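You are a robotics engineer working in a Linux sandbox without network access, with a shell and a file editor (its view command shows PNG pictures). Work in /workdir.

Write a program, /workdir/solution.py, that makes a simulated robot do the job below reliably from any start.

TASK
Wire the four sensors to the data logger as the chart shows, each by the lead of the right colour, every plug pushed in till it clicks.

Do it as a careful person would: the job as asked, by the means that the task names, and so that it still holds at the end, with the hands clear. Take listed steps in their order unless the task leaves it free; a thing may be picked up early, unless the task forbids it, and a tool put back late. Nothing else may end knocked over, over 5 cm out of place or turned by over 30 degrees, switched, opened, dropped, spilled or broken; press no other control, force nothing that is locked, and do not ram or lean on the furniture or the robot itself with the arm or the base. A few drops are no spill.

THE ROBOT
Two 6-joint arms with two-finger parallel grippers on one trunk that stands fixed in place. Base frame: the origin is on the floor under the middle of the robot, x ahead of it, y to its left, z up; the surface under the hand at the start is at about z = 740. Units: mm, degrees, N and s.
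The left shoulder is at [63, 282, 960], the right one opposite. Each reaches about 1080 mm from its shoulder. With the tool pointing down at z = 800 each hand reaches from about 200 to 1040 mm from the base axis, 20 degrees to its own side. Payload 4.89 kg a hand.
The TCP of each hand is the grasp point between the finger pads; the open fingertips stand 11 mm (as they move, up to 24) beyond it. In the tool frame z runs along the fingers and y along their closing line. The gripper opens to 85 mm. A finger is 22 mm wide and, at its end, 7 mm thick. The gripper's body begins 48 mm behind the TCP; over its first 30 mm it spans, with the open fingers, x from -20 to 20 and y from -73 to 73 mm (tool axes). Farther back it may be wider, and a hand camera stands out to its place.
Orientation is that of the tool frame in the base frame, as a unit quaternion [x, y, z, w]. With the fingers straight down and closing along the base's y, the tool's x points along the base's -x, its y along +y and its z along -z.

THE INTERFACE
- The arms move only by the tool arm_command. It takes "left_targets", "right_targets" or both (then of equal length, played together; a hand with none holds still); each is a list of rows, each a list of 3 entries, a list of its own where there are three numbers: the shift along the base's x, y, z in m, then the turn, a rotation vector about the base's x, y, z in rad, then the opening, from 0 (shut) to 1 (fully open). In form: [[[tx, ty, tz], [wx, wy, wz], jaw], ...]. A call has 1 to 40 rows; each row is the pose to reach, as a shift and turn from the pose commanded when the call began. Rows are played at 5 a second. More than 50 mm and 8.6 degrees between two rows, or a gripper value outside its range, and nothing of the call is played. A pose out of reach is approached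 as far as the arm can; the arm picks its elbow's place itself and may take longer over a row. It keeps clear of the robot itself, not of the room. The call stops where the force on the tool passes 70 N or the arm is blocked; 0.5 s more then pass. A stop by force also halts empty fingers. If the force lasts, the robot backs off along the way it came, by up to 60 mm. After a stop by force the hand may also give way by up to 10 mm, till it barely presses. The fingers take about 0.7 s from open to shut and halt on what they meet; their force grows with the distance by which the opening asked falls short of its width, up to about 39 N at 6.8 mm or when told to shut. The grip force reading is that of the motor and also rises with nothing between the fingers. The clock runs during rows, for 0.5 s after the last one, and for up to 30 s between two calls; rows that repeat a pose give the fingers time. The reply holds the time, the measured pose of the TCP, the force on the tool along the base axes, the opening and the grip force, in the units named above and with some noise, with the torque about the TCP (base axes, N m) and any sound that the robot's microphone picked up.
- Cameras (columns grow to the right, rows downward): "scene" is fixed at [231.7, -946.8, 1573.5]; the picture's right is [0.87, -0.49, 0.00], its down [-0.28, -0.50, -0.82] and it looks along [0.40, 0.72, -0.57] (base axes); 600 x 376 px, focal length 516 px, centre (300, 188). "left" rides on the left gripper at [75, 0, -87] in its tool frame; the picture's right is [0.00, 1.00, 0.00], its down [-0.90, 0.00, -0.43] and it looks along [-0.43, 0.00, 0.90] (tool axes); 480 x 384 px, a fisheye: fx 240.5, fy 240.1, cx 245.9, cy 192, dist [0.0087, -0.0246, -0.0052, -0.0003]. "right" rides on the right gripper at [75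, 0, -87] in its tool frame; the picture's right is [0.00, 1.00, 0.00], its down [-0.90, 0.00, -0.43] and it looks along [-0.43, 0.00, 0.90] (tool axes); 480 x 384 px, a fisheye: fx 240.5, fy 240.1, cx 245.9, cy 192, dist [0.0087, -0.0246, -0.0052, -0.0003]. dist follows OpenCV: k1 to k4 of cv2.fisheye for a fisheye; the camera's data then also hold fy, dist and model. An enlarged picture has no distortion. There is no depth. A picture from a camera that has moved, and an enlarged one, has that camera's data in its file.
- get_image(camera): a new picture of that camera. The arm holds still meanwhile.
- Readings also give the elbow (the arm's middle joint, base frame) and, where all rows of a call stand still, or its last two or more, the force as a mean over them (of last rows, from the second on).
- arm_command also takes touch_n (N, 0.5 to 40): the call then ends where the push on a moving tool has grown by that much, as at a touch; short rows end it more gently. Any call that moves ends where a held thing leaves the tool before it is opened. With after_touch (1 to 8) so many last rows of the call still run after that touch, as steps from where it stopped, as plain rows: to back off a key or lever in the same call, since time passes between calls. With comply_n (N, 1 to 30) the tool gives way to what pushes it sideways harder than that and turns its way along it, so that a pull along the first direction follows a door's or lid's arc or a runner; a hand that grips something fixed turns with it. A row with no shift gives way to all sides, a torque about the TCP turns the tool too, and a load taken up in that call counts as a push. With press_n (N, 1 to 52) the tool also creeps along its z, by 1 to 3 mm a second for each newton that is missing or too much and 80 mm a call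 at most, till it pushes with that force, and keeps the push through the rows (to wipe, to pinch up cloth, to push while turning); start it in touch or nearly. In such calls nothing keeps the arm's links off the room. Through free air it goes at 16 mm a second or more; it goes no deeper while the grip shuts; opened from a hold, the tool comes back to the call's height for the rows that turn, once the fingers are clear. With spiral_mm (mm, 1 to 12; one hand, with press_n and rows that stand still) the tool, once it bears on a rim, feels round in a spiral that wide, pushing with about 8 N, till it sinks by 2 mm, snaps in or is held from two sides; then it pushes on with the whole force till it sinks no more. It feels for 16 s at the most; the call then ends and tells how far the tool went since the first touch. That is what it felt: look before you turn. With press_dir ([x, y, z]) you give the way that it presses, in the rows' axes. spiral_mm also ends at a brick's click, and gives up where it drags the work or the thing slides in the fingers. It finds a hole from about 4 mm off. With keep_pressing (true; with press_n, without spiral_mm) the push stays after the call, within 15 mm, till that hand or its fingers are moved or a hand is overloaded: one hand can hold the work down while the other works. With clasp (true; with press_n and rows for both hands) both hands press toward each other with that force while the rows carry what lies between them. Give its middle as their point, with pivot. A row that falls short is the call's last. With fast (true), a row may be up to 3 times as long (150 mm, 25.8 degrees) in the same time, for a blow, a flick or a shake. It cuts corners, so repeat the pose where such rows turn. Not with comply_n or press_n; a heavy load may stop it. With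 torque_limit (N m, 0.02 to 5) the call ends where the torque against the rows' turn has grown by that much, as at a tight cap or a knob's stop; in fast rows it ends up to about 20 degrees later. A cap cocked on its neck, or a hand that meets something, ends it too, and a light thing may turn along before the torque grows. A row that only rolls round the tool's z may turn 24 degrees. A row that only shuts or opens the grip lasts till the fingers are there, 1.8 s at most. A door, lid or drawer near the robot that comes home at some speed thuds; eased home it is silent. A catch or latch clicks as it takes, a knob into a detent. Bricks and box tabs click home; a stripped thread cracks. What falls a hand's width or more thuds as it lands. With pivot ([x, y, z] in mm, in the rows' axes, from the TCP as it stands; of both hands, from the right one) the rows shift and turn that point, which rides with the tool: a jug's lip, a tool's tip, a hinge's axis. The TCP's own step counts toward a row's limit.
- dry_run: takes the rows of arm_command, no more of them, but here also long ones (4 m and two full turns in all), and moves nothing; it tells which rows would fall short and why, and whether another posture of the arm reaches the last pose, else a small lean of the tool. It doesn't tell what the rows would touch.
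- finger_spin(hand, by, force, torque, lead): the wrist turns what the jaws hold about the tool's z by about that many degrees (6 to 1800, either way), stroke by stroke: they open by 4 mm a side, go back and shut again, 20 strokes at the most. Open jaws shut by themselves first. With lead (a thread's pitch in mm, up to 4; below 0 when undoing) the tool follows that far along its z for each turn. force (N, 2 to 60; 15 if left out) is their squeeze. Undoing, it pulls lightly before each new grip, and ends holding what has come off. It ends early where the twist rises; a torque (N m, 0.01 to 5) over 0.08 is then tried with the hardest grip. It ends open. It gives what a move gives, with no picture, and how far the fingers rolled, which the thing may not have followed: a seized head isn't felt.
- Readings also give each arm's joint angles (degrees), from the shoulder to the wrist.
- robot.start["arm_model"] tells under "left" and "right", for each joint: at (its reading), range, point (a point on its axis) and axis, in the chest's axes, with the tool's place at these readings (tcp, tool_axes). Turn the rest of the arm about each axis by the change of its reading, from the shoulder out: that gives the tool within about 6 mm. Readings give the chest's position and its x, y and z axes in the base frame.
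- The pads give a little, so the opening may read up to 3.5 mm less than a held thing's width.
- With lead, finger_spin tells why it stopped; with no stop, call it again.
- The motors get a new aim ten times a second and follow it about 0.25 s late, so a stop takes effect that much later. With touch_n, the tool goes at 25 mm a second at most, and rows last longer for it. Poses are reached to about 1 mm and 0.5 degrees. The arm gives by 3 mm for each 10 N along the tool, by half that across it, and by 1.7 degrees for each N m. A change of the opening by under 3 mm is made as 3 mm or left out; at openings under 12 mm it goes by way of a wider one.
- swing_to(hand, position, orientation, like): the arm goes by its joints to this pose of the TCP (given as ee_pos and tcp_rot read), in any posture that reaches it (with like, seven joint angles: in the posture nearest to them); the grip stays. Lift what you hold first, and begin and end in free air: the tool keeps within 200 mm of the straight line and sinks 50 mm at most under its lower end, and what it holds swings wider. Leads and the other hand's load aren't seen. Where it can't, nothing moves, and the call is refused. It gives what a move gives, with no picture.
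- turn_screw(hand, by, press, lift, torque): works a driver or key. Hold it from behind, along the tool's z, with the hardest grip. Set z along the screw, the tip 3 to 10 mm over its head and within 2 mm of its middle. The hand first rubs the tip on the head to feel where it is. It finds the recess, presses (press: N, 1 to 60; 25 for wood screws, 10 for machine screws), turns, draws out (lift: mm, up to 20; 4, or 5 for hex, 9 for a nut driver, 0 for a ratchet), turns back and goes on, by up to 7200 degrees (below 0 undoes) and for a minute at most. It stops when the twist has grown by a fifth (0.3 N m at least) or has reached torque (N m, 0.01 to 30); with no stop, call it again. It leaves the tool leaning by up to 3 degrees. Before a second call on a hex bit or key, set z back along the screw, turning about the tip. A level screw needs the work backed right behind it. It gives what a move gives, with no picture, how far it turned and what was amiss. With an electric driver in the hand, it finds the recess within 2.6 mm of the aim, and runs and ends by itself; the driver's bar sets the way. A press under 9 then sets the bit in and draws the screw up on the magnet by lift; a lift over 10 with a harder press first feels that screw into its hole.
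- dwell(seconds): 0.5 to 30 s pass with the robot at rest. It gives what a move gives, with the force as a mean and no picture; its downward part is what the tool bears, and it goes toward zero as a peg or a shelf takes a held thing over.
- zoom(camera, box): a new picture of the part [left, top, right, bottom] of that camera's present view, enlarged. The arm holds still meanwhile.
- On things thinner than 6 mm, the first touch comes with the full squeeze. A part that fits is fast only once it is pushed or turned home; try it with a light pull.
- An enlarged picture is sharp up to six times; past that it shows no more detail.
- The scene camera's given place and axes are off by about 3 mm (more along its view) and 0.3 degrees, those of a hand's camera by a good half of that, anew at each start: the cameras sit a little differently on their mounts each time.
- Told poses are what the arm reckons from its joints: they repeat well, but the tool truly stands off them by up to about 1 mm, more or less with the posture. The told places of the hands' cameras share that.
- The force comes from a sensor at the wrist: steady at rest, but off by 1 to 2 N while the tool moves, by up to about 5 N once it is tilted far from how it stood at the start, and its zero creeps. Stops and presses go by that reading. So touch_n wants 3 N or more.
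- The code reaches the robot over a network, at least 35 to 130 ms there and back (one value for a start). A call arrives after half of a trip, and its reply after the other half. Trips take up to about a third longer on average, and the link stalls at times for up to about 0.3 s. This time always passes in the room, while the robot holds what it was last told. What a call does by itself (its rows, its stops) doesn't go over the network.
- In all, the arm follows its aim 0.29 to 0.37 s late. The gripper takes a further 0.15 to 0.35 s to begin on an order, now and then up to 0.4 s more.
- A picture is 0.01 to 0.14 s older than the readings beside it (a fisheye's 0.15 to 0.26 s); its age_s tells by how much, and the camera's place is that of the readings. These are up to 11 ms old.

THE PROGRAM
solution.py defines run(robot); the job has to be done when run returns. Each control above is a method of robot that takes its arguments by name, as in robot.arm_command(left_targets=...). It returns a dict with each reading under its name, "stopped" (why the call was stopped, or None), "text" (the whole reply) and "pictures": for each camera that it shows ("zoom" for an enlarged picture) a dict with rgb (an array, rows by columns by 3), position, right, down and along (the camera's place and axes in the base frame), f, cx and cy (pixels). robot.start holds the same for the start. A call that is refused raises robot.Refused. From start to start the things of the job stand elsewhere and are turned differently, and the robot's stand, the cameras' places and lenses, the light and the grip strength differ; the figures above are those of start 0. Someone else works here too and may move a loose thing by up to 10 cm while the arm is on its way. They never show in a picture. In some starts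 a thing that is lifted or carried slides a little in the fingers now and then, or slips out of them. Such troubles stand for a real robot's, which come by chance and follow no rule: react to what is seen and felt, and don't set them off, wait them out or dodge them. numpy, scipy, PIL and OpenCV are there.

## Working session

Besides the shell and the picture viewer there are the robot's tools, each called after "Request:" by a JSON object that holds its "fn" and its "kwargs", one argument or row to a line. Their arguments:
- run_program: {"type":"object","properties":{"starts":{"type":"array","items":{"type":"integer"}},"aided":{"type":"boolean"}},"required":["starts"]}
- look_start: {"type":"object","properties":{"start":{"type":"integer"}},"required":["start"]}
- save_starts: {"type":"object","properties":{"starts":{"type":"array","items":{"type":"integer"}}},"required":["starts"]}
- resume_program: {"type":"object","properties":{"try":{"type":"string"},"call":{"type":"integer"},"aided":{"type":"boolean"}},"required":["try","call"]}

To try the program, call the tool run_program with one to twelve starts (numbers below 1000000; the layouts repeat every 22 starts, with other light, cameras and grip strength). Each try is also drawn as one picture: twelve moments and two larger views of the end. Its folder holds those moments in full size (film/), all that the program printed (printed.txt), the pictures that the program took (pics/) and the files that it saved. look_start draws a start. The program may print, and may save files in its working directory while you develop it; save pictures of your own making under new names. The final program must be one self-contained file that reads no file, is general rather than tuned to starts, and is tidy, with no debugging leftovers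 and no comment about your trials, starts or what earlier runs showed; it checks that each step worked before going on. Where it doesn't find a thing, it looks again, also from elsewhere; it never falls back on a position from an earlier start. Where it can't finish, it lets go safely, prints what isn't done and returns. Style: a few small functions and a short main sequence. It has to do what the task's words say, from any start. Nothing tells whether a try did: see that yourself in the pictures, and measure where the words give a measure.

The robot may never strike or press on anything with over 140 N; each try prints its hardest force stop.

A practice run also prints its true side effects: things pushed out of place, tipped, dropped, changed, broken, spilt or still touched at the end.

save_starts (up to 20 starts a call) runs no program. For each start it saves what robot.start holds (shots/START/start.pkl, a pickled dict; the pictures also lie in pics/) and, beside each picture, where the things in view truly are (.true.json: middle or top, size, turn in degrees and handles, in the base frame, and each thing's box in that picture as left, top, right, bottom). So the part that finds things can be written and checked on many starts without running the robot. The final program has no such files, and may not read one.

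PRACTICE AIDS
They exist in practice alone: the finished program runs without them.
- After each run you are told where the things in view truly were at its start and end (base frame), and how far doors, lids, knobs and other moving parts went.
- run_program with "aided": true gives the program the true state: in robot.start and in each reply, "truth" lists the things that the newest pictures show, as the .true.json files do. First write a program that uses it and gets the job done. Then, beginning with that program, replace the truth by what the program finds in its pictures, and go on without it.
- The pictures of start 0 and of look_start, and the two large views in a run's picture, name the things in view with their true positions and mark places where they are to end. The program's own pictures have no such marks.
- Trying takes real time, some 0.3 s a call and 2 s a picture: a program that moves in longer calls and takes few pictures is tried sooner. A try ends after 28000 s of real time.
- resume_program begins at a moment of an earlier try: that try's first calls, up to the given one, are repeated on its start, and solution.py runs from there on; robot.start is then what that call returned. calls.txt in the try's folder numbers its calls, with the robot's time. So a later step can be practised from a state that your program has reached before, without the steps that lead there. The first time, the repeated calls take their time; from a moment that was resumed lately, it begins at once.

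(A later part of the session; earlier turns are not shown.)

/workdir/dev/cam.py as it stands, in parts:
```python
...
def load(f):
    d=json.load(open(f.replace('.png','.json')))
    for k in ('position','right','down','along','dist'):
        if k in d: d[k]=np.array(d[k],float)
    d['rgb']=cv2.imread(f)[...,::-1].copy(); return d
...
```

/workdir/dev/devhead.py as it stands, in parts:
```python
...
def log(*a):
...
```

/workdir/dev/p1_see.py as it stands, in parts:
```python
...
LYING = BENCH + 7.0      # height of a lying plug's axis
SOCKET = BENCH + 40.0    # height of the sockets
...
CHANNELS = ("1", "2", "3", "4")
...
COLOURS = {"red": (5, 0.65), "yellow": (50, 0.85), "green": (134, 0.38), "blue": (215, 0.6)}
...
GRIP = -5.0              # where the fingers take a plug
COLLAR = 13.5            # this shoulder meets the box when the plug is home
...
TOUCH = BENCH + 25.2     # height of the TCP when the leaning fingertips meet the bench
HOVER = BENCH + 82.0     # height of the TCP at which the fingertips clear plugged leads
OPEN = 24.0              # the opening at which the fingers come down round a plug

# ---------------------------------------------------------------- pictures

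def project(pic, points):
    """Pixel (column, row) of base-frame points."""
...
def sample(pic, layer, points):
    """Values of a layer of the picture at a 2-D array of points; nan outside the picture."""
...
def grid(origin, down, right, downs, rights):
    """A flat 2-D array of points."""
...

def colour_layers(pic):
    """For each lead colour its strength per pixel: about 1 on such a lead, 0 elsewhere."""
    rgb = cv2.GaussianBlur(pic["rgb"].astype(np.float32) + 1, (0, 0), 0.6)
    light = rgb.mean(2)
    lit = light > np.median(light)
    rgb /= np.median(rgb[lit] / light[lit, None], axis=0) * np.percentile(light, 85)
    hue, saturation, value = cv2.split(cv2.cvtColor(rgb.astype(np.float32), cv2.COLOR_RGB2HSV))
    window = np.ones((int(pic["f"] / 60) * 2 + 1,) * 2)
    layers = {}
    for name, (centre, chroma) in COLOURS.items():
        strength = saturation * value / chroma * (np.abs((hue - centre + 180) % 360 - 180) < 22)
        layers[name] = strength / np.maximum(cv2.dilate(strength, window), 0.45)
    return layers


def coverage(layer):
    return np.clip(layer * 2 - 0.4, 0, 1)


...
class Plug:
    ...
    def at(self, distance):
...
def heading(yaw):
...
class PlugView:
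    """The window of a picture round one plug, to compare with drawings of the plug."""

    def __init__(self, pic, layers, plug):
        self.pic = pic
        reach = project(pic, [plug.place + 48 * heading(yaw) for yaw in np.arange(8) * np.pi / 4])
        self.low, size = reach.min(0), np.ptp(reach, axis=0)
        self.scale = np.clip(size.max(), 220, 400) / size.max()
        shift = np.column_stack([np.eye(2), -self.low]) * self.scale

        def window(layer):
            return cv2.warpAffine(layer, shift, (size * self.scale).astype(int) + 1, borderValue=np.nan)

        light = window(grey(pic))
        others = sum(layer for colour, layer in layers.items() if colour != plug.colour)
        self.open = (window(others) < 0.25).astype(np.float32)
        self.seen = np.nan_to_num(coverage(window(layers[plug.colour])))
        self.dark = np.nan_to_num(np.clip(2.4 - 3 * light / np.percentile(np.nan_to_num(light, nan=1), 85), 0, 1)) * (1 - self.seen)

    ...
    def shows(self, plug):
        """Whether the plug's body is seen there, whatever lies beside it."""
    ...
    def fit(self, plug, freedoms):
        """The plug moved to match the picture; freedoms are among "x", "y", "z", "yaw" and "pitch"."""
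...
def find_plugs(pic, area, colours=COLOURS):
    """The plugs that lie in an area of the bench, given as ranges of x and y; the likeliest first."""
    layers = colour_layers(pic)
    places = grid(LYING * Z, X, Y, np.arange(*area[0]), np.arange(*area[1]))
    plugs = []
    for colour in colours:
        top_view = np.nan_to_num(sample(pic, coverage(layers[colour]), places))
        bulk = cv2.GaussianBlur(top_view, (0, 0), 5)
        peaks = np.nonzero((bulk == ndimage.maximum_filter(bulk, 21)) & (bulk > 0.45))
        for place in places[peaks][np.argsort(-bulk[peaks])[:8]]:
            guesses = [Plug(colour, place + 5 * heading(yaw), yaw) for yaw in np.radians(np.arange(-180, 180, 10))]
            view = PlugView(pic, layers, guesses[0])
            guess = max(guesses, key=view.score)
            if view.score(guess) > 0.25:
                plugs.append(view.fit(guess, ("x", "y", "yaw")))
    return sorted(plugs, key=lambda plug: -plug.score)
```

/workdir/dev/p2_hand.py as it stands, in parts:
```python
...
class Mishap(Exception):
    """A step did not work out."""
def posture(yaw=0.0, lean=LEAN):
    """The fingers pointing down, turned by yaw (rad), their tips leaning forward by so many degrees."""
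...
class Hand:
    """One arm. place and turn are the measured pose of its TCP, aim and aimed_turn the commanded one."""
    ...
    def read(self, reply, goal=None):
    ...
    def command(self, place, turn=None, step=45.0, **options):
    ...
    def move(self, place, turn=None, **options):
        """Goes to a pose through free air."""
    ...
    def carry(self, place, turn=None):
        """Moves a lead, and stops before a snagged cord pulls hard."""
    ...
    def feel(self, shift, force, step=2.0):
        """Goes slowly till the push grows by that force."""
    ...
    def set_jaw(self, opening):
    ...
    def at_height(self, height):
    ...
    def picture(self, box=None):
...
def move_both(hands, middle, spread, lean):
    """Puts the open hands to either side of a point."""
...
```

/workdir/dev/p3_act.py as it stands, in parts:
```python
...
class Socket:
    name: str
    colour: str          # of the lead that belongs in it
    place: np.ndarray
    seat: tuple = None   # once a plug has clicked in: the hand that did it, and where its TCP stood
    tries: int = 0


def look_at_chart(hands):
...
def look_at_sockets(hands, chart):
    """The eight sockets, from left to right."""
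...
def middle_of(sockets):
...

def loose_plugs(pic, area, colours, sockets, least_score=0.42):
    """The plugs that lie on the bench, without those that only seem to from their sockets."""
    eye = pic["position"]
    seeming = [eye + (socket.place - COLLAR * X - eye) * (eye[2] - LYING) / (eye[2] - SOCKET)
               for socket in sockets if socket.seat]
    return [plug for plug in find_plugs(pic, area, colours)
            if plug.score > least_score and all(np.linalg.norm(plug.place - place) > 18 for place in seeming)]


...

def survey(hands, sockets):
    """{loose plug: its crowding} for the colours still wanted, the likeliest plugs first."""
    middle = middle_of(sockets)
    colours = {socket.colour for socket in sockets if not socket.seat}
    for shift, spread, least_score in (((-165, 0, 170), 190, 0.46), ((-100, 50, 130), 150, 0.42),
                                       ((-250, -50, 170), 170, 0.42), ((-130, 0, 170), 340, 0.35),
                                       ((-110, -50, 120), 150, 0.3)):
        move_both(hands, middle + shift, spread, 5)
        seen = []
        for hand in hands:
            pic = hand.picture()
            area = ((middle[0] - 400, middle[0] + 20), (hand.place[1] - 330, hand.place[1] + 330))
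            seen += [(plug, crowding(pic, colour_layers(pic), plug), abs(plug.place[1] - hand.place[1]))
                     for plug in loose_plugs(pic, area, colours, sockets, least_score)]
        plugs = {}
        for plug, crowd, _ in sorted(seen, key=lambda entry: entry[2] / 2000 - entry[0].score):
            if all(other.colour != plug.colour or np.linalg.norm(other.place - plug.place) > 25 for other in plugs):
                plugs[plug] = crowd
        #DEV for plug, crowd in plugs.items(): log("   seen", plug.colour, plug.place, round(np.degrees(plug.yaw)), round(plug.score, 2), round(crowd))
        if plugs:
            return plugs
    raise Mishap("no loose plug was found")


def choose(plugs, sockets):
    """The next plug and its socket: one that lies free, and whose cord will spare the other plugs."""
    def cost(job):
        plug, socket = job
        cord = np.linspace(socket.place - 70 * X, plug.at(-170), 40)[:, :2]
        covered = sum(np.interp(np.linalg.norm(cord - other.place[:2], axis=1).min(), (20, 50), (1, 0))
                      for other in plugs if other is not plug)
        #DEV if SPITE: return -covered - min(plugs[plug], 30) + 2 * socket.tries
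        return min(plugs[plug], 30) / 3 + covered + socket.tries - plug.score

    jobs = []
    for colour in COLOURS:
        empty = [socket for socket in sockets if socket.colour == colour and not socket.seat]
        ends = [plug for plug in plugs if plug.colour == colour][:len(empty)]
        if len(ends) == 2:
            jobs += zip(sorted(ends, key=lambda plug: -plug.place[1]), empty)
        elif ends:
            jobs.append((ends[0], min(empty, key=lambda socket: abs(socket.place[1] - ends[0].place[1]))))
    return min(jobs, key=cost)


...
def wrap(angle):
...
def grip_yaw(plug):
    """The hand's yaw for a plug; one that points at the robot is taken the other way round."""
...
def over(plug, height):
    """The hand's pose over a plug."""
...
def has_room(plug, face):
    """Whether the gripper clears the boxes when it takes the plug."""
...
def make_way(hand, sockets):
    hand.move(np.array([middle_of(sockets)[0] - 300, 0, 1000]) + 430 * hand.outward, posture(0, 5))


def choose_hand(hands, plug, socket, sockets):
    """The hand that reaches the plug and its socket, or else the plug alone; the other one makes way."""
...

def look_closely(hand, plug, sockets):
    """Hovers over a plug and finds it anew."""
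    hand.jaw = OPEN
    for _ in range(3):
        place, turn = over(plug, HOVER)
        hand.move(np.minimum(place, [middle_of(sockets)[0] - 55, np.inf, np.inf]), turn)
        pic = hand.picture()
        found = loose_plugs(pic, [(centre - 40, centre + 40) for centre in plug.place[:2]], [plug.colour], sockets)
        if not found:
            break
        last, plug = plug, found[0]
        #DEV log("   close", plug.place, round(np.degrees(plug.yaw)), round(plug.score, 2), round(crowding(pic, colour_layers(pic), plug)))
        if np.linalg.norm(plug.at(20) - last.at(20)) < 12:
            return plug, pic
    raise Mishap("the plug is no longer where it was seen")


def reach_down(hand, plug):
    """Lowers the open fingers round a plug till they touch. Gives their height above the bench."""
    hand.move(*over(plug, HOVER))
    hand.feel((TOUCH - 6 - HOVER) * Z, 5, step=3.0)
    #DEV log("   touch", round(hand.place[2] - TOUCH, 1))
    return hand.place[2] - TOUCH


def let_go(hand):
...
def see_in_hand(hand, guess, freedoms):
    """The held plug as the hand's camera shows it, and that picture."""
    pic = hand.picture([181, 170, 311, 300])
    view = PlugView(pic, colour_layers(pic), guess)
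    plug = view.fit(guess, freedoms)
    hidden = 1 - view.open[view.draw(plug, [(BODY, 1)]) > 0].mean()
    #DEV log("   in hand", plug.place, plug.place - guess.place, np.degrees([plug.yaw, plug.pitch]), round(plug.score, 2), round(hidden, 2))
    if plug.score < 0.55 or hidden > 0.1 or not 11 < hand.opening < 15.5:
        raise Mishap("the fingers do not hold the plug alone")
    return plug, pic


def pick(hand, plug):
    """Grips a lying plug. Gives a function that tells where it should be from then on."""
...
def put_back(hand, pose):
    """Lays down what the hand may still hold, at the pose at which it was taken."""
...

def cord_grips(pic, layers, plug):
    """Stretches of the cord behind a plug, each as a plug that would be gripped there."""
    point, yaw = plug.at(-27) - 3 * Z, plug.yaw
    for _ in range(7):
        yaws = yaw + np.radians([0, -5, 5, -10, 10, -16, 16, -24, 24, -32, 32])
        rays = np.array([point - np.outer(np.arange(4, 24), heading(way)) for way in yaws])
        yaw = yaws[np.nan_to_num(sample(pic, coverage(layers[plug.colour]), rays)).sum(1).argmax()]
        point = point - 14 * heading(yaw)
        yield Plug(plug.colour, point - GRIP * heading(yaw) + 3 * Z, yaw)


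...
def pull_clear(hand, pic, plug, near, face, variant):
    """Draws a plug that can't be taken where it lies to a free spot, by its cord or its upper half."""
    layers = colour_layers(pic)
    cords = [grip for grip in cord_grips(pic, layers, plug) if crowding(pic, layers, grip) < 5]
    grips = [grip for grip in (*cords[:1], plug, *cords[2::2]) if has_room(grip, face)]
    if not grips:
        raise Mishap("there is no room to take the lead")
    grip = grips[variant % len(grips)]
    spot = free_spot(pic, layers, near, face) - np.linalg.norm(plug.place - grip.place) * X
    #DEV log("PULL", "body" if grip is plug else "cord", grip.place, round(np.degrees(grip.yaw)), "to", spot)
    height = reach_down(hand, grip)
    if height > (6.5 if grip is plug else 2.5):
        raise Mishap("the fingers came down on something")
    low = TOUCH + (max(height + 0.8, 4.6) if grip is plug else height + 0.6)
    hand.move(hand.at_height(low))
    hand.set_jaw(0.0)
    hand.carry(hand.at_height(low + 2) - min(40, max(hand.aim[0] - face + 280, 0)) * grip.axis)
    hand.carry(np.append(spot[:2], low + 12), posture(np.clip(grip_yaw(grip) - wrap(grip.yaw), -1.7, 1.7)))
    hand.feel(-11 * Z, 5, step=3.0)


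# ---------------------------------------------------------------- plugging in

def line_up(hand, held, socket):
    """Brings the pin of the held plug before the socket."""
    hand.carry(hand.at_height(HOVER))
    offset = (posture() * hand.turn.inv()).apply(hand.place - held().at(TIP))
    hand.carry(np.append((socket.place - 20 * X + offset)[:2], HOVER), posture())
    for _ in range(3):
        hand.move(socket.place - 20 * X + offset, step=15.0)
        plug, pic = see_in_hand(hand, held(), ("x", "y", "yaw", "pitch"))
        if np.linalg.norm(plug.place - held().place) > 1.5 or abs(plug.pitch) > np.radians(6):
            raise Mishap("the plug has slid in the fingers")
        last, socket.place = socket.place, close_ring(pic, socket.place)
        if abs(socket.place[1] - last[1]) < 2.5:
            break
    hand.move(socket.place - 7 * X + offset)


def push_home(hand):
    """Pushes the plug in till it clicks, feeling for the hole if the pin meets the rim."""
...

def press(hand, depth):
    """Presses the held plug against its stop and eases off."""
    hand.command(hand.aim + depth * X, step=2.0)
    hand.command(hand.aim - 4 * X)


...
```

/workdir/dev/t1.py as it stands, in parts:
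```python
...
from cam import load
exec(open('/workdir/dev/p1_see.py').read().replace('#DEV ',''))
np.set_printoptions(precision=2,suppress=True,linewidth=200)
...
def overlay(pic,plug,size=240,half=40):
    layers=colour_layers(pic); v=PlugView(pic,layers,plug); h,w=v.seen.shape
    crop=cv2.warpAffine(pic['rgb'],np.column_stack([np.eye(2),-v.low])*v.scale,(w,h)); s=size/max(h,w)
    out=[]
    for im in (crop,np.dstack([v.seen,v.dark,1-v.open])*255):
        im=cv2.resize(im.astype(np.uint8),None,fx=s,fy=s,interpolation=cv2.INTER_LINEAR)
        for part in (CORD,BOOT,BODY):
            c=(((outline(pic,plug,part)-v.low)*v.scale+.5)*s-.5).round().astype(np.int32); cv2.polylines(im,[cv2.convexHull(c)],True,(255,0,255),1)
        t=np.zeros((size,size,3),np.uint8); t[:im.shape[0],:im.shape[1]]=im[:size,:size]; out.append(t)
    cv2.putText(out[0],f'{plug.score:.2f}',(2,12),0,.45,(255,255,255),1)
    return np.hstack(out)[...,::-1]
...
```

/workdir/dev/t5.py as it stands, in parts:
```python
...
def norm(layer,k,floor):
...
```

```bash
cd /workdir && python3 - <<'E'
s=open('dev/p3_act.py').read()
def rep(a,b):
    global s
    assert s.count(a)==1,(a,s.count(a)); s=s.replace(a,b)
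def between(a,b,new):
    global s
    i=s.index(a); j=s.index(b,i) if b else len(s); s=s[:i]+new+s[j:]
rep('''    seat: tuple = None   # once a plug has clicked in: the hand that did it, and where its TCP stood
    tries: int = 0
''','''    seat: tuple = None   # once a plug has clicked in: the hand, where its TCP stood, and the plug as then seen
    misses: int = 0      # failed tries since its plug was last pulled clear
    pulls: int = 0
''')
between('def survey(','def choose(','''def survey(hands, sockets, first_view):
    """{loose plug: its crowding} for the colours still wanted, the likeliest plugs first."""
    middle = middle_of(sockets)
    colours = {socket.colour for socket in sockets if not socket.seat}
    for view in range(first_view, first_view + len(BENCH_VIEWS)):
        shift, spread, least_score = BENCH_VIEWS[view % len(BENCH_VIEWS)]
        move_both(hands, middle + shift, spread, 5)
        seen = []
        for hand in hands:
            pic = hand.picture()
            area = ((middle[0] - 400, middle[0] + 20), (hand.place[1] - 330, hand.place[1] + 330))
            seen += [(plug, crowding(pic, plug), abs(plug.place[1] - hand.place[1]))
                     for plug in find_plugs(pic, area, colours) if plug.score > least_score and is_loose(plug, pic, sockets)]
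        plugs = {}
        for plug, crowd, _ in sorted(seen, key=lambda entry: entry[2] / 2000 - entry[0].score):
            if all(other.colour != plug.colour or np.linalg.norm(other.place - plug.place) > 25 for other in plugs):
                plugs[plug] = crowd
        #DEV for plug, crowd in plugs.items(): log("   seen", plug.colour, plug.place, round(np.degrees(plug.yaw)), round(plug.score, 2), round(crowd))
        if plugs:
            return plugs
    raise Mishap("no loose plug was found")


def spanned(socket, sockets):
    """How many empty sockets lie between the two sockets of this one's lead."""
    first, last = [k for k, other in enumerate(sockets) if other.colour == socket.colour]
    return sum(not other.seat for other in sockets[first + 1:last])


''')
between('def loose_plugs(','def survey(','''def is_loose(plug, pic, sockets):
    """False for a plug that sits in its socket and only seems to lie on the bench."""
    eye = pic["position"]
    raised = eye + (plug.place - eye) * (eye[2] - SOCKET) / (eye[2] - LYING)
    return all(np.linalg.norm(raised + COLLAR * X - socket.place) > 16
               for socket in sockets if socket.seat and socket.colour == plug.colour)


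def crowding(pic, plug):
    """How many square mm of cord and other plugs lie where the fingers would come down round a plug."""
    across = np.arange(-21.0, 21.5)
    spots = grid(plug.at(GRIP) - 3 * Z, plug.axis, heading(plug.yaw + np.pi / 2), np.arange(-13.0, 16.0), across)
    return sum(np.nansum(coverage(sample(pic, layer, spots)) * (np.abs(across) > 12 if colour == plug.colour else 1))
               for colour, layer in colour_layers(pic).items())


''')
rep('''    """The next plug and its socket: one that lies free, and whose cord will spare the other plugs."""''',
'''    """The next plug and its socket. Inner leads go before those that arch over them, and a plug that lies
    free, and whose cord will spare the other plugs, before the rest."""''')
rep('''return -covered - min(plugs[plug], 30) + 2 * socket.tries''','''return -covered - min(plugs[plug], 30) + 2 * socket.misses + spanned(socket, sockets) * (12 if socket.name in CHANNELS else 0)''')
rep('''        return min(plugs[plug], 30) / 3 + covered + socket.tries - plug.score''','''        arching = spanned(socket, sockets) * (12 if socket.name in CHANNELS else 0.2)
        return arching + min(plugs[plug], 30) / 5 + covered + socket.misses - plug.score''')
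between('def look_closely(','def reach_down(','''def look_closely(hand, plug, sockets):
    """Hovers over a plug and finds it anew."""
    hand.jaw = OPEN
    for _ in range(3):
        place, turn = over(plug, HOVER)
        hand.move(np.minimum(place, [middle_of(sockets)[0] - 55, np.inf, np.inf]), turn)
        pic, last = hand.picture(), plug
        found = find_plugs(pic, [(centre - 40, centre + 40) for centre in plug.place[:2]], [plug.colour])
        found.append(PlugView(pic, plug).fit(plug, ("x", "y", "yaw")))
        plug = max(found, key=lambda other: other.score * is_loose(other, pic, sockets))
        #DEV log("   close", plug.place, round(np.degrees(plug.yaw)), round(plug.score, 2), round(crowding(pic, plug)))
        if plug.score < 0.4 or not is_loose(plug, pic, sockets):
            break
        if np.linalg.norm(plug.at(20) - last.at(20)) < 12:
            return plug, pic
    raise Mishap("the plug is no longer where it was seen")


''')
rep("PlugView(pic, colour_layers(pic), guess)","PlugView(pic, guess)")
between('def cord_grips(','# ---------------------------------------------------------------- plugging in','''def cord_grips(pic, plug):
    """Stretches of the cord behind a plug, each as a plug that would be gripped there."""
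    point, yaw = plug.at(-27) - 3 * Z, plug.yaw
    for _ in range(7):
        yaws = yaw + np.radians([0, -5, 5, -10, 10, -16, 16, -24, 24, -32, 32])
        rays = np.array([point - np.outer(np.arange(4, 24), heading(way)) for way in yaws])
        yaw = yaws[np.nansum(coverage(sample(pic, colour_layers(pic)[plug.colour], rays)), axis=1).argmax()]
        point = point - 14 * heading(yaw)
        yield Plug(plug.colour, point - GRIP * heading(yaw) + 3 * Z, yaw)


def free_spot(pic, plug, socket, sockets):
    """A place near a plug and toward its socket that is clear of cords and boxes, and leaves the lead slack."""
    places = grid(plug.place - 3 * Z, X, Y, np.arange(-160, 100, 2.0), np.arange(-160, 160, 2.0))
    taken = sample(pic, sum(colour_layers(pic).values()), places) > 0.35
    room = np.minimum(ndimage.distance_transform_edt(~taken, 2.0), 40)
    cost = np.linalg.norm(places - plug.place, axis=2) / 5 + np.abs(places[..., 1] - socket.place[1]) / 7 - room
    cost += np.maximum(np.abs(socket.place[0] - 175 - places[..., 0]) - 70, 0)
    for other in sockets:
        if other.seat and other.colour == plug.colour:
            cost += np.maximum(np.linalg.norm(places - other.place, axis=2) - 330, 0)
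    return places.reshape(-1, 3)[cost.argmin()]


def pull_clear(hand, pic, plug, socket, sockets):
    """Draws a plug that can't be taken where it lies to a free spot, by its cord or its upper half."""
    face = middle_of(sockets)[0]
    cords = [grip for grip in cord_grips(pic, plug) if crowding(pic, grip) < 5 and has_room(grip, face)]
    grips = cords[:1] + [plug] * bool(has_room(plug, face)) + cords[2::2]
    if not grips:
        raise Mishap("there is no room to take the lead")
    grip = grips[socket.pulls % len(grips)]
    socket.pulls, socket.misses = socket.pulls + 1, 0
    spot = free_spot(pic, plug, socket, sockets) - np.linalg.norm(plug.place - grip.place) * X
    #DEV log("PULL", "body" if grip is plug else "cord", grip.place, round(np.degrees(grip.yaw)), "to", spot)
    height = reach_down(hand, grip)
    if height > (6.5 if grip is plug else 2.5):
        raise Mishap("the fingers came down on something")
    low = TOUCH + (max(height + 0.8, 4.6) if grip is plug else height + 0.6)
    hand.move(hand.at_height(low))
    hand.set_jaw(0.0)
    hand.carry(hand.at_height(low + 2) - np.clip(hand.aim[0] - face + 280, 0, 40) * grip.axis)
    hand.carry(np.append(spot[:2], low + 12), posture(np.clip(grip_yaw(grip) - wrap(grip.yaw), -1.7, 1.7)))
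    hand.feel(-11 * Z, 5, step=3.0)


''')
rep("> 1.5 or abs(plug.pitch)","> 2.2 or abs(plug.pitch)")
between('def press(',None,'''def press(hand):
    """Presses the held plug against its stop and eases off."""
    hand.command(hand.aim + 5 * X, step=2.0)
    hand.command(hand.aim - 4 * X)


def see_seated(hand, socket):
    """The plug in a socket as the hand over it sees it, or None."""
    guess = Plug(socket.colour, socket.place - COLLAR * X, 0.0)
    view = PlugView(hand.picture([191, 132, 301, 242]), guess)
    plug = view.fit(guess, ("x", "y", "yaw"))
    #DEV log("   seated", socket.name, plug.place - guess.place, round(np.degrees(plug.yaw), 1), round(plug.score, 2), view.shows(plug), (plug.place - socket.seat[2].place).round(2).tolist() if socket.seat else "")
    return plug if view.shows(plug) and np.linalg.norm(plug.place - guess.place) < 14 else None


def leave_seated(hand, socket):
    """Lets go of a plug that is home, and notes how it sits."""
    place, socket.seat = hand.place, None
    let_go(hand)
    plug = see_seated(hand, socket)
    if not plug:
        raise Mishap("the plug did not stay in its socket")
    socket.seat = hand, place, plug


def plug_in(hand, plug, socket):
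    held = pick(hand, plug)
    taken_at = hand.aim, hand.aimed_turn
    try:
        line_up(hand, held, socket)
        push_home(hand)
    except Mishap:
        put_back(hand, taken_at)
        raise
    leave_seated(hand, socket)


def connect(hands, plug, socket, sockets):
    """Puts one plug into its socket, or else moves it to where it can be taken."""
    socket.misses += 1
    hand, reaches_socket = choose_hand(hands, plug, socket, sockets)
    plug, pic = look_closely(hand, plug, sockets)
    free = crowding(pic, plug) < 5 and has_room(plug, middle_of(sockets)[0]) and abs(wrap(plug.yaw)) < 1.8
    try:
        if free and reaches_socket and socket.misses <= 3:
            return plug_in(hand, plug, socket)
        pull_clear(hand, pic, plug, socket, sockets)
    except Mishap:
        let_go(hand)
        raise
    let_go(hand)


def is_still_home(hands, socket, sockets):
    """Looks at a plug again, since tugs on its cord may have drawn it out, and presses it back if need be."""
    hand, place, before = socket.seat
    make_way(hands[hand is hands[0]], sockets)
    hand.jaw = OPEN
    hand.move(np.append(place[:2], HOVER + 20), posture())
    plug = see_seated(hand, socket)
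    if not plug:
        socket.seat = None
    elif plug.place[0] > before.place[0] - 0.5 and abs(plug.yaw - before.yaw) < np.radians(2.5):
        return True
    else:
        #DEV log("PRESS AGAIN", socket.name)
        hand.move(hand.aim + (plug.place[0] - before.place[0] - 1) * X)
        if not hand.feel((place[2] - hand.aim[2]) * Z, 8, step=4.0)["stopped"]:
            hand.set_jaw(0.0)
            hand.feel(25 * X, 20)
            press(hand)
        leave_seated(hand, socket)
    return False


def run(robot):
    hands = [Hand(robot, "left"), Hand(robot, "right")]
    try:
        sockets = look_at_sockets(hands, look_at_chart(hands))
    except Mishap as mishap:
        return print(f"Nothing is wired: {mishap}.")
    #DEV log({s.name: s.place for s in sockets}, [s.colour for s in sockets])
    failures = 0
    for _ in range(32):
        try:
            if not all(socket.seat for socket in sockets):
                plug, socket = choose(survey(hands, sockets, max(failures - 1, 0)), sockets)
                #DEV log("JOB", plug.colour, plug.place, socket.name)
                connect(hands, plug, socket, sockets)
            elif all([is_still_home(hands, socket, sockets) for socket in sockets]):
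                break
            failures = 0
        except (Mishap, robot.Refused) as mishap:
            #DEV log("MISHAP", mishap)
            failures += 1
    move_both(hands, middle_of(sockets) + (-220, 0, 220), 250, 5)
    missing = [socket.name for socket in sockets if not socket.seat]
    print(f"Not wired: {', '.join(missing)}." if missing else "All eight plugs are in.")
''')
rep('''    hand.move(np.array([middle_of(sockets)[0] - 300, 0, 1000]) + 430 * hand.outward, posture(0, 5))''',
'''    aside = np.array([middle_of(sockets)[0] - 300, 0, 1000]) + 430 * hand.outward
    if np.linalg.norm(hand.place - aside) > 20:
        hand.move(aside, posture(0, 5))''')
open('dev/p3_act.py','w').write(s)

s=open('dev/p1_see.py').read()
between('def colour_layers(','def coverage(','''def colour_layers(pic):
    """For each lead colour its strength per pixel: about 1 on such a lead, 0 elsewhere."""
    if "layers" not in pic:
        rgb = cv2.GaussianBlur(pic["rgb"].astype(np.float32) + 1, (0, 0), 0.6)
        light = rgb.mean(2)
        lit = light > np.median(light)
        rgb /= np.median(rgb[lit] / light[lit, None], axis=0) * np.percentile(light, 85)
        hue, saturation, value = cv2.split(cv2.cvtColor(rgb.astype(np.float32), cv2.COLOR_RGB2HSV))
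        window = np.ones((int(pic["f"] / 60) * 2 + 1,) * 2)
        pic["layers"] = {}
        for name, (centre, chroma) in COLOURS.items():
            strength = saturation * value / chroma * (np.abs((hue - centre + 180) % 360 - 180) < 22)
            pic["layers"][name] = strength / np.maximum(cv2.dilate(strength, window), 0.45)
    return pic["layers"]


''')
rep('''    def __init__(self, pic, layers, plug):
        self.pic = pic
''','''    def __init__(self, pic, plug):
        self.pic, layers = pic, colour_layers(pic)
''')
rep('''    layers = colour_layers(pic)
    places = grid(LYING''','''    places = grid(LYING''')
rep("coverage(layers[colour]), places","coverage(colour_layers(pic)[colour]), places")
rep("PlugView(pic, layers, guesses[0])","PlugView(pic, guesses[0])")
rep('''

# ---------------------------------------------------------------- pictures''','''
# Views of the bench: the hands' middle as seen from that of the sockets, half their distance,
# and the least score for which a plug is believed.
BENCH_VIEWS = (((-165, 0, 170), 190, 0.46), ((-100, 50, 130), 150, 0.42), ((-250, -50, 170), 170, 0.42),
               ((-130, 0, 170), 340, 0.35), ((-110, -50, 120), 150, 0.3))


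# ---------------------------------------------------------------- pictures''')
open('dev/p1_see.py','w').write(s)
E
sed -i 's/layers=colour_layers(pic); v=PlugView(pic,layers,plug)/v=PlugView(pic,plug)/' dev/t1.py
cd dev && cat > t9.py <<'E'
import t1
from t1 import *
src=open('/workdir/dev/p1_see.py').read()
for th in ('0.45','0.38','0.33'):
  G={}; exec(src.replace('bulk > 0.45','bulk > '+th),G); t=time.time(); print(th)
  for f in sorted(glob.glob('/workdir/runs/010_start4/pics/*_*t.png')):
    n=int(f.split('/')[-1][:3])
    if 256<=n<=312:
        p=load(f); R=G['find_plugs'](p,((480,860),(p['position'][1]-330,p['position'][1]+330)),['red'])
        print(n,[(int(q.place[0]),int(q.place[1]),int(np.degrees(q.yaw)),round(float(q.score),2)) for q in R if q.score>.3],end=' ')
  print(time.time()-t)
E
python3 t9.py
```

```text
0.45
256 [] 257 [(777, -153, -155, 0.34)] 259 [] 260 [(779, -151, -36, 0.68)] 264 [(781, -148, -36, 0.69)] 266 [] 267 [(777, -153, -155, 0.34)] 269 [] 270 [(777, -147, 17, 0.34)] 272 [(780, -145, 18, 0.38)] 273 [(780, -153, -1, 0.43)] 278 [(782, -147, 1, 0.39)] 280 [] 281 [(777, -153, -156, 0.33)] 283 [(718, -44, 104, 0.35)] 284 [(777, -148, 14, 0.31)] 286 [(780, -144, 33, 0.4)] 287 [(780, -153, 0, 0.39), (717, 153, -136, 0.3)] 289 [] 290 [(780, -153, -35, 0.68)] 294 [] 296 [(717, -45, 104, 0.34)] 297 [(777, -153, -155, 0.34)] 300 [] 301 [(777, -148, 16, 0.32)] 303 [(777, -143, 123, 0.34)] 304 [(780, -153, 1, 0.38)] 306 [] 307 [(779, -153, -35, 0.69)] 311 [] 6.764063358306885
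0.38
256 [] 257 [(777, -153, -155, 0.34)] 259 [] 260 [(779, -151, -36, 0.68)] 264 [(781, -148, -36, 0.69)] 266 [] 267 [(777, -153, -155, 0.34)] 269 [] 270 [(777, -147, 17, 0.34)] 272 [(780, -145, 18, 0.38)] 273 [(780, -153, -1, 0.43)] 278 [(782, -147, 1, 0.39)] 280 [] 281 [(777, -153, -156, 0.33)] 283 [(718, -44, 104, 0.35)] 284 [(777, -148, 14, 0.31)] 286 [(780, -144, 33, 0.4)] 287 [(780, -153, 0, 0.39), (717, 153, -136, 0.3)] 289 [] 290 [(780, -153, -35, 0.68)] 294 [] 296 [(717, -45, 104, 0.34)] 297 [(777, -153, -155, 0.34)] 300 [] 301 [(777, -148, 16, 0.32)] 303 [(777, -143, 123, 0.34)] 304 [(780, -153, 1, 0.38)] 306 [] 307 [(779, -153, -35, 0.69)] 311 [] 8.426087617874146
0.33
256 [] 257 [(777, -153, -155, 0.34)] 259 [] 260 [(779, -151, -36, 0.68)] 264 [(781, -148, -36, 0.69)] 266 [] 267 [(777, -153, -155, 0.34)] 269 [] 270 [(777, -147, 17, 0.34)] 272 [(780, -145, 18, 0.38)] 273 [(780, -153, -1, 0.43)] 278 [(782, -147, 1, 0.39)] 280 [] 281 [(777, -153, -156, 0.33)] 283 [(718, -44, 104, 0.35)] 284 [(777, -148, 14, 0.31)] 286 [(780, -144, 33, 0.4)] 287 [(780, -153, 0, 0.39), (717, 153, -136, 0.3)] 289 [] 290 [(780, -153, -35, 0.68)] 294 [] 296 [(717, -45, 104, 0.34)] 297 [(777, -153, -155, 0.34)] 300 [] 301 [(777, -148, 16, 0.32)] 303 [(777, -143, 123, 0.34)] 304 [(780, -153, 1, 0.38)] 306 [] 307 [(779, -153, -35, 0.69)] 311 [] 9.139058828353882
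```

```bash
cd /workdir; wc -l dev/p*.py; cat dev/p1_see.py
```

```text
  342 dev/p1_see.py
   89 dev/p2_hand.py
  395 dev/p3_act.py
  826 total
"""Wires four sensors to a data logger as the wiring chart on the bench shows.

The hand cameras read the chart and the labels, and find the sockets and the plugs.
Each plug is picked off the bench, lined up with its socket by sight and pushed in till
it clicks. Lengths are in mm, in the base frame.
"""
from dataclasses import dataclass

import cv2
import numpy as np
from scipy import ndimage, optimize
from scipy.spatial.transform import Rotation

BENCH = 740.0
LYING = BENCH + 7.0      # height of a lying plug's axis
SOCKET = BENCH + 40.0    # height of the sockets
X, Y, Z = np.eye(3)

SENSORS = ("GPS", "LEAN", "LAMBDA", "BEACON")
CHANNELS = ("1", "2", "3", "4")
# Hue in degrees, and chroma as a share of the bench's brightness.
COLOURS = {"red": (5, 0.65), "yellow": (50, 0.85), "green": (134, 0.38), "blue": (215, 0.6)}

# A plug's outline: (distance from its middle toward the pin, radius).
CORD = ((-39.0, 2.1), (-27.0, 2.1))
BOOT = ((-27.0, 2.8), (-16.0, 4.5))
BODY = ((-16.0, 4.8), (-14.1, 6.9), (5.2, 6.9), (6.2, 6.2))
AROUND = ((-39.0, 6.0), (-17.0, 10.0), (9.0, 10.0), (26.0, 5.0))
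GRIP = -5.0              # where the fingers take a plug
COLLAR = 13.5            # this shoulder meets the box when the plug is home
TIP = 25.0

LEAN = 10.0              # degrees by which the fingers lean forward at work, for reach
TOUCH = BENCH + 25.2     # height of the TCP when the leaning fingertips meet the bench
HOVER = BENCH + 82.0     # height of the TCP at which the fingertips clear plugged leads
OPEN = 24.0              # the opening at which the fingers come down round a plug

# Views of the bench: the hands' middle as seen from that of the sockets, half their distance,
# and the least score for which a plug is believed.
BENCH_VIEWS = (((-165, 0, 170), 190, 0.46), ((-100, 50, 130), 150, 0.42), ((-250, -50, 170), 170, 0.42),
               ((-130, 0, 170), 340, 0.35), ((-110, -50, 120), 150, 0.3))


# ---------------------------------------------------------------- pictures

def project(pic, points):
    """Pixel (column, row) of base-frame points."""
    axes = np.array([pic["right"], pic["down"], pic["along"]])
    x, y, z = np.moveaxis((np.asarray(points) - pic["position"]) @ axes.T, -1, 0)
    if pic.get("model") == "fisheye":
        r = np.hypot(x, y) + 1e-9
        t = np.minimum(np.arctan2(r, z), 1.4)
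        scale = t * np.polyval([*pic["dist"][::-1], 1.0], t * t) / r
    else:
        scale = 1 / np.maximum(z, 1.0)
    return np.stack([pic["cx"] + pic["f"] * scale * x, pic["cy"] + pic.get("fy", pic["f"]) * scale * y], -1)


def sample(pic, layer, points):
    """Values of a layer of the picture at a 2-D array of points; nan outside the picture."""
    pixels = project(pic, points).astype(np.float32)
    return cv2.remap(layer, pixels, None, cv2.INTER_LINEAR, borderValue=np.nan)


def grid(origin, down, right, downs, rights):
    """A flat 2-D array of points."""
    return origin + np.multiply.outer(downs, down)[:, None] + np.multiply.outer(rights, right)[None]


def grey(pic):
    return pic["rgb"].astype(np.float32).mean(2) + 8


def colour_layers(pic):
    """For each lead colour its strength per pixel: about 1 on such a lead, 0 elsewhere."""
    if "layers" not in pic:
        rgb = cv2.GaussianBlur(pic["rgb"].astype(np.float32) + 1, (0, 0), 0.6)
        light = rgb.mean(2)
        lit = light > np.median(light)
        rgb /= np.median(rgb[lit] / light[lit, None], axis=0) * np.percentile(light, 85)
        hue, saturation, value = cv2.split(cv2.cvtColor(rgb.astype(np.float32), cv2.COLOR_RGB2HSV))
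        window = np.ones((int(pic["f"] / 60) * 2 + 1,) * 2)
        pic["layers"] = {}
        for name, (centre, chroma) in COLOURS.items():
            strength = saturation * value / chroma * (np.abs((hue - centre + 180) % 360 - 180) < 22)
            pic["layers"][name] = strength / np.maximum(cv2.dilate(strength, window), 0.45)
    return pic["layers"]


def coverage(layer):
    return np.clip(layer * 2 - 0.4, 0, 1)


# ---------------------------------------------------------------- reading

def lettering(ink):
    """A patch of bright lettering, cut to the letters and brought to one size."""
    ink = (ink - np.median(ink)).clip(0).astype(np.float32)
    labels, _ = ndimage.label(ink >= 0.5 * np.percentile(ink, 98))
    areas = np.bincount(labels.ravel())
    x, y, w, h = cv2.boundingRect(((labels > 0) & (areas[labels] > 0.15 * areas[1:].max())).astype(np.uint8))
    return cv2.resize(ink[y:y + h, x:x + w], (72, 24), interpolation=cv2.INTER_AREA)


def word_likeness(patch, word):
    """The best correlation of a patch of bright lettering with the word, in plain or footed letters."""
    ink = np.pad(lettering(patch), ((2, 2), (5, 5)))
    best = 0.0
    for font in (cv2.FONT_HERSHEY_SIMPLEX, cv2.FONT_HERSHEY_COMPLEX):
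        canvas = np.zeros((90, 60 * len(word) + 40), np.uint8)
        model = lettering(cv2.putText(canvas, word, (20, 65), font, 2, 255, 6, cv2.LINE_AA))
        for width in range(66, 79, 2):
            best = max(best, cv2.matchTemplate(ink, cv2.resize(model, (width, 24)), cv2.TM_CCOEFF_NORMED).max())
    return best


def read_words(patches, words):
    """Which of the words each patch shows, each word once, and the weakest likeness."""
    likeness = np.array([[word_likeness(patch, word) for word in words] for patch in patches])
    rows, cols = optimize.linear_sum_assignment(likeness, maximize=True)
    #DEV likeness_log.append(likeness)
    return [words[k] for k in cols], likeness[rows, cols].min()


def chart_bar(layer):
    """The two ends of the longest thin, roughly level bar of one colour, or None."""
    labels, count = ndimage.label(layer > 0.4)
    bars = []
    for k in np.nonzero(np.bincount(labels.ravel())[1:] > 120)[0] + 1:
        pixels = np.argwhere(labels == k)[:, ::-1].astype(float)
        middle = pixels.mean(0)
        _, spread, (way, _) = np.linalg.svd(pixels - middle, full_matrices=False)
        if spread[0] > 12 * spread[1] and abs(way[0]) > 0.7:
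            way = way * np.sign(way[0])
            along = (pixels - middle) @ way
            bars.append([middle + along.max() * way, middle + along.min() * way])
    return max(bars, key=lambda bar: np.linalg.norm(bar[0] - bar[1]), default=None)


def read_chart(pic):
    """{colour: (sensor, channel)} from a hand's picture, in which the chart is upside down."""
    bars = {colour: chart_bar(layer) for colour, layer in colour_layers(pic).items()}
    if any(bar is None for bar in bars.values()):
        return None
    order = sorted(bars, key=lambda colour: -np.mean(bars[colour], axis=0)[1])
    ends = np.array([bars[colour] for colour in order]).reshape(-1, 2)
    flat = np.array([(u, v) for v in range(4) for u in (0.0, 1.0)])
    to_picture, _ = cv2.findHomography(flat, ends)
    if to_picture is None or np.abs(cv2.perspectiveTransform(flat[None], to_picture)[0] - ends).max() > 4:
        return None

    def cell(row, left, right):
        us, vs = np.meshgrid(np.arange(left, right, 0.004), row + np.arange(-0.52, 0.2, 0.016))
        pixels = cv2.perspectiveTransform(np.dstack([us, vs]), to_picture).astype(np.float32)
        return cv2.remap(grey(pic), pixels, None, cv2.INTER_LINEAR, borderValue=np.nan)

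    names = [-cell(row, -0.54, -0.02) for row in range(4)]
    digits = [cell(row, 1.04, 1.25) for row in range(4)]
    if any(np.isnan(patch).any() for patch in names + digits):
        return None
    #DEV patch_log.extend(names + digits)
    (sensors, a), (channels, b) = read_words(names, SENSORS), read_words(digits, CHANNELS)
    return dict(zip(order, zip(sensors, channels))) if min(a, b) > 0.35 else None


# ---------------------------------------------------------------- sockets

def ring_score(pic, shade, centres):
    """How much each place of a 2-D array looks like a socket: a bright ring round a dark hole."""
    turns = np.linspace(0, 2 * np.pi, 12, endpoint=False)

    def circle(radius):
        return np.array([sample(pic, shade, centres + radius * (np.cos(t) * Y + np.sin(t) * Z)) for t in turns])

    ring, inside, outside = circle(7.2), circle(4.9), circle(10.2)
    hole = sample(pic, shade, centres)
    rim = np.sort(ring - np.maximum(inside, outside), axis=0)[1:7].mean(0)
    depth = np.minimum(ring, inside + 0.5).min(0) - hole
    even = outside.std(0) + inside.std(0)
    return np.nan_to_num(np.minimum(rim, 0.3) * 2 + np.minimum(depth, 0.6) - even, nan=-1)


def find_rings(pic):
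    """The sockets in one picture: (score, place) each."""
    shade = np.log(cv2.GaussianBlur(grey(pic), (0, 0), 0.6))
    places = grid(pic["position"] * [1, 1, 0] + SOCKET * Z, X, Y, np.arange(120, 460, 2.0), np.arange(-350, 350, 1.25))
    lit = np.isfinite(sample(pic, shade, places))
    places = places[lit.any(1)][:, lit.any(0)]
    score = ring_score(pic, shade, places)
    peaks = (score == ndimage.maximum_filter(score, 15)) & (score > 0.1)
    rings = []
    for place in places[peaks]:
        near = grid(place, X, Y, np.arange(-3, 3.1, 0.25), np.arange(-1.5, 1.6, 0.25))
        fine = ndimage.gaussian_filter(ring_score(pic, shade, near), 1.5)
        rings.append((fine.max(), near.reshape(-1, 3)[fine.argmax()]))
    return rings


def close_ring(pic, guess):
    """The place of a socket in a close picture."""
    near = grid(guess, X, Y, np.arange(-10, 10, 0.25), np.arange(-9, 9, 0.2))
    score = ndimage.gaussian_filter(ring_score(pic, np.log(cv2.GaussianBlur(grey(pic), (0, 0), 1.5)), near), 1.5)
    #DEV log("   ring", near.reshape(-1, 3)[score.argmax()] - guess, round(score.max(), 2))
    return near.reshape(-1, 3)[score.argmax()]


def label_patch(pic, place):
    """The box's face above a socket, where its name or number stands, by the picture's brightness."""
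    face = grid(place, -Z, -Y, np.arange(-25.5, -12, 0.25), np.arange(-27.5, 27.5, 0.25))
    return sample(pic, grey(pic) / np.percentile(grey(pic), 60), face)


def find_sockets(pics):
    """{sensor or channel: place of its socket}, or None unless all eight are seen and read."""
    rings = [(score, place, label_patch(pic, place)) for pic in pics for score, place in find_rings(pic) if score > 0.3]
    rings = sorted((ring for ring in rings if np.isfinite(ring[2]).all()), key=lambda ring: -ring[0])
    front = np.median([place[0] for _, place, _ in rings[:8]]) if rings else 0
    row = []
    for _, place, patch in rings:
        if abs(place[0] - front) < 14 and all(abs(place[1] - other[1]) > 20 for other, _ in row):
            row.append((place, patch))
    if len(row) < 8:
        return None
    row = sorted(row[:8], key=lambda socket: np.median(socket[1]))
    digits = [ndimage.white_tophat(patch[:, 70:150], (1, 40)) for _, patch in row[:4]]
    names = [ndimage.black_tophat(patch, (1, 40)) for _, patch in row[4:]]
    #DEV patch_log.extend(names + digits)
    (channels, a), (sensors, b) = read_words(digits, CHANNELS), read_words(names, SENSORS)
    return dict(zip(channels + sensors, (place for place, _ in row))) if min(a, b) > 0.35 else None


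# ---------------------------------------------------------------- plugs

@dataclass(eq=False)
class Plug:
    colour: str
    place: np.ndarray    # its middle
    yaw: float           # where the pin points, in rad
    pitch: float = 0.0
    score: float = 0.0

    @property
    def axis(self):
        return heading(self.yaw) * np.cos(self.pitch) + Z * np.sin(self.pitch)

    def at(self, distance):
        return self.place + distance * self.axis


def heading(yaw):
    return np.array([np.cos(yaw), np.sin(yaw), 0.0])


def outline(pic, plug, part):
    """Pixels on the rings that bound a part of the plug."""
    side = heading(plug.yaw + np.pi / 2)
    turns = np.linspace(0, 2 * np.pi, 24, endpoint=False)
    circle = np.outer(np.cos(turns), side) + np.outer(np.sin(turns), np.cross(plug.axis, side))
    return project(pic, np.concatenate([plug.at(s) + radius * circle for s, radius in part]))


class PlugView:
    """The window of a picture round one plug, to compare with drawings of the plug."""

    def __init__(self, pic, plug):
        self.pic, layers = pic, colour_layers(pic)
        reach = project(pic, [plug.place + 48 * heading(yaw) for yaw in np.arange(8) * np.pi / 4])
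        self.low, size = reach.min(0), np.ptp(reach, axis=0)
        self.scale = np.clip(size.max(), 220, 400) / size.max()
        shift = np.column_stack([np.eye(2), -self.low]) * self.scale

        def window(layer):
            return cv2.warpAffine(layer, shift, (size * self.scale).astype(int) + 1, borderValue=np.nan)

        light = window(grey(pic))
        others = sum(layer for colour, layer in layers.items() if colour != plug.colour)
        self.open = (window(others) < 0.25).astype(np.float32)
        self.seen = np.nan_to_num(coverage(window(layers[plug.colour])))
        self.dark = np.nan_to_num(np.clip(2.4 - 3 * light / np.percentile(np.nan_to_num(light, nan=1), 85), 0, 1)) * (1 - self.seen)

    def draw(self, plug, parts):
        canvas = np.zeros(self.seen.shape, np.float32)
        for part, value in sorted(parts, key=lambda p: -np.linalg.norm(plug.at(p[0][0][0]) - self.pic["position"])):
            corners = np.round((outline(self.pic, plug, part) - self.low) * self.scale * 16).astype(np.int32)
            cv2.fillConvexPoly(canvas, cv2.convexHull(corners), value, shift=4)
        return canvas

    def misfit(self, plug, weight):
        model = cv2.GaussianBlur(self.draw(plug, ((CORD, 1), (BOOT, 0), (BODY, 1))), (0, 0), 1.2)
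        return (model - self.seen)[weight]

    def weight(self, plug):
        return self.draw(plug, [(AROUND, 1)]) * self.open > 0

    def score(self, plug):
        """Near 1 where cord, boot and body are seen as drawn, with none of the colour beside them."""
        parts = self.draw(plug, ((AROUND, 1),)) + self.draw(plug, ((CORD, 1), (BOOT, 2), (BODY, 3)))

        def share(layer, part):
            return np.where(self.open, layer, 0.35)[parts == part].sum() / ((parts == part).sum() + 1)

        spill = self.seen[parts == 1].sum() / ((parts == 4).sum() + 1)
        return 0.25 * share(self.seen, 2) + 0.25 * share(self.dark, 3) + 0.5 * share(self.seen, 4) - spill

    def shows(self, plug):
        """Whether the plug's body is seen there, whatever lies beside it."""
        body = self.draw(plug, [(BODY, 1)]) * self.open
        return (self.seen * body).sum() > 0.55 * body.sum()

    def fit(self, plug, freedoms):
        """The plug moved to match the picture; freedoms are among "x", "y", "z", "yaw" and "pitch"."""
        def moved(steps):
            d = dict.fromkeys(("x", "y", "z", "yaw", "pitch"), 0.0) | dict(zip(freedoms, steps))
            return Plug(plug.colour, plug.place + [d["x"], d["y"], d["z"]], plug.yaw + d["yaw"] / 20, plug.pitch + d["pitch"] / 20)

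        steps = np.zeros(len(freedoms))
        for probe in (1.5, 1.5, 1.0, 1.0, 0.5, 0.5, 0.3, 0.3):
            weight = self.weight(moved(steps))
            slopes = np.array([self.misfit(moved(steps + d), weight) - self.misfit(moved(steps - d), weight)
                               for d in probe * np.eye(len(steps))]).T / (2 * probe)
            normal = slopes.T @ slopes + 0.1 * np.eye(len(steps))
            steps -= np.linalg.solve(normal, slopes.T @ self.misfit(moved(steps), weight)).clip(-3, 3)
        best = moved(steps)
        best.score = self.score(best)
        return best


def find_plugs(pic, area, colours=COLOURS):
    """The plugs that lie in an area of the bench, given as ranges of x and y; the likeliest first."""
    places = grid(LYING * Z, X, Y, np.arange(*area[0]), np.arange(*area[1]))
    plugs = []
    for colour in colours:
        top_view = np.nan_to_num(sample(pic, coverage(colour_layers(pic)[colour]), places))
        bulk = cv2.GaussianBlur(top_view, (0, 0), 5)
        peaks = np.nonzero((bulk == ndimage.maximum_filter(bulk, 21)) & (bulk > 0.45))
        for place in places[peaks][np.argsort(-bulk[peaks])[:8]]:
            guesses = [Plug(colour, place + 5 * heading(yaw), yaw) for yaw in np.radians(np.arange(-180, 180, 10))]
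            view = PlugView(pic, guesses[0])
            guess = max(guesses, key=view.score)
            if view.score(guess) > 0.25:
                plugs.append(view.fit(guess, ("x", "y", "yaw")))
    return sorted(plugs, key=lambda plug: -plug.score)
```

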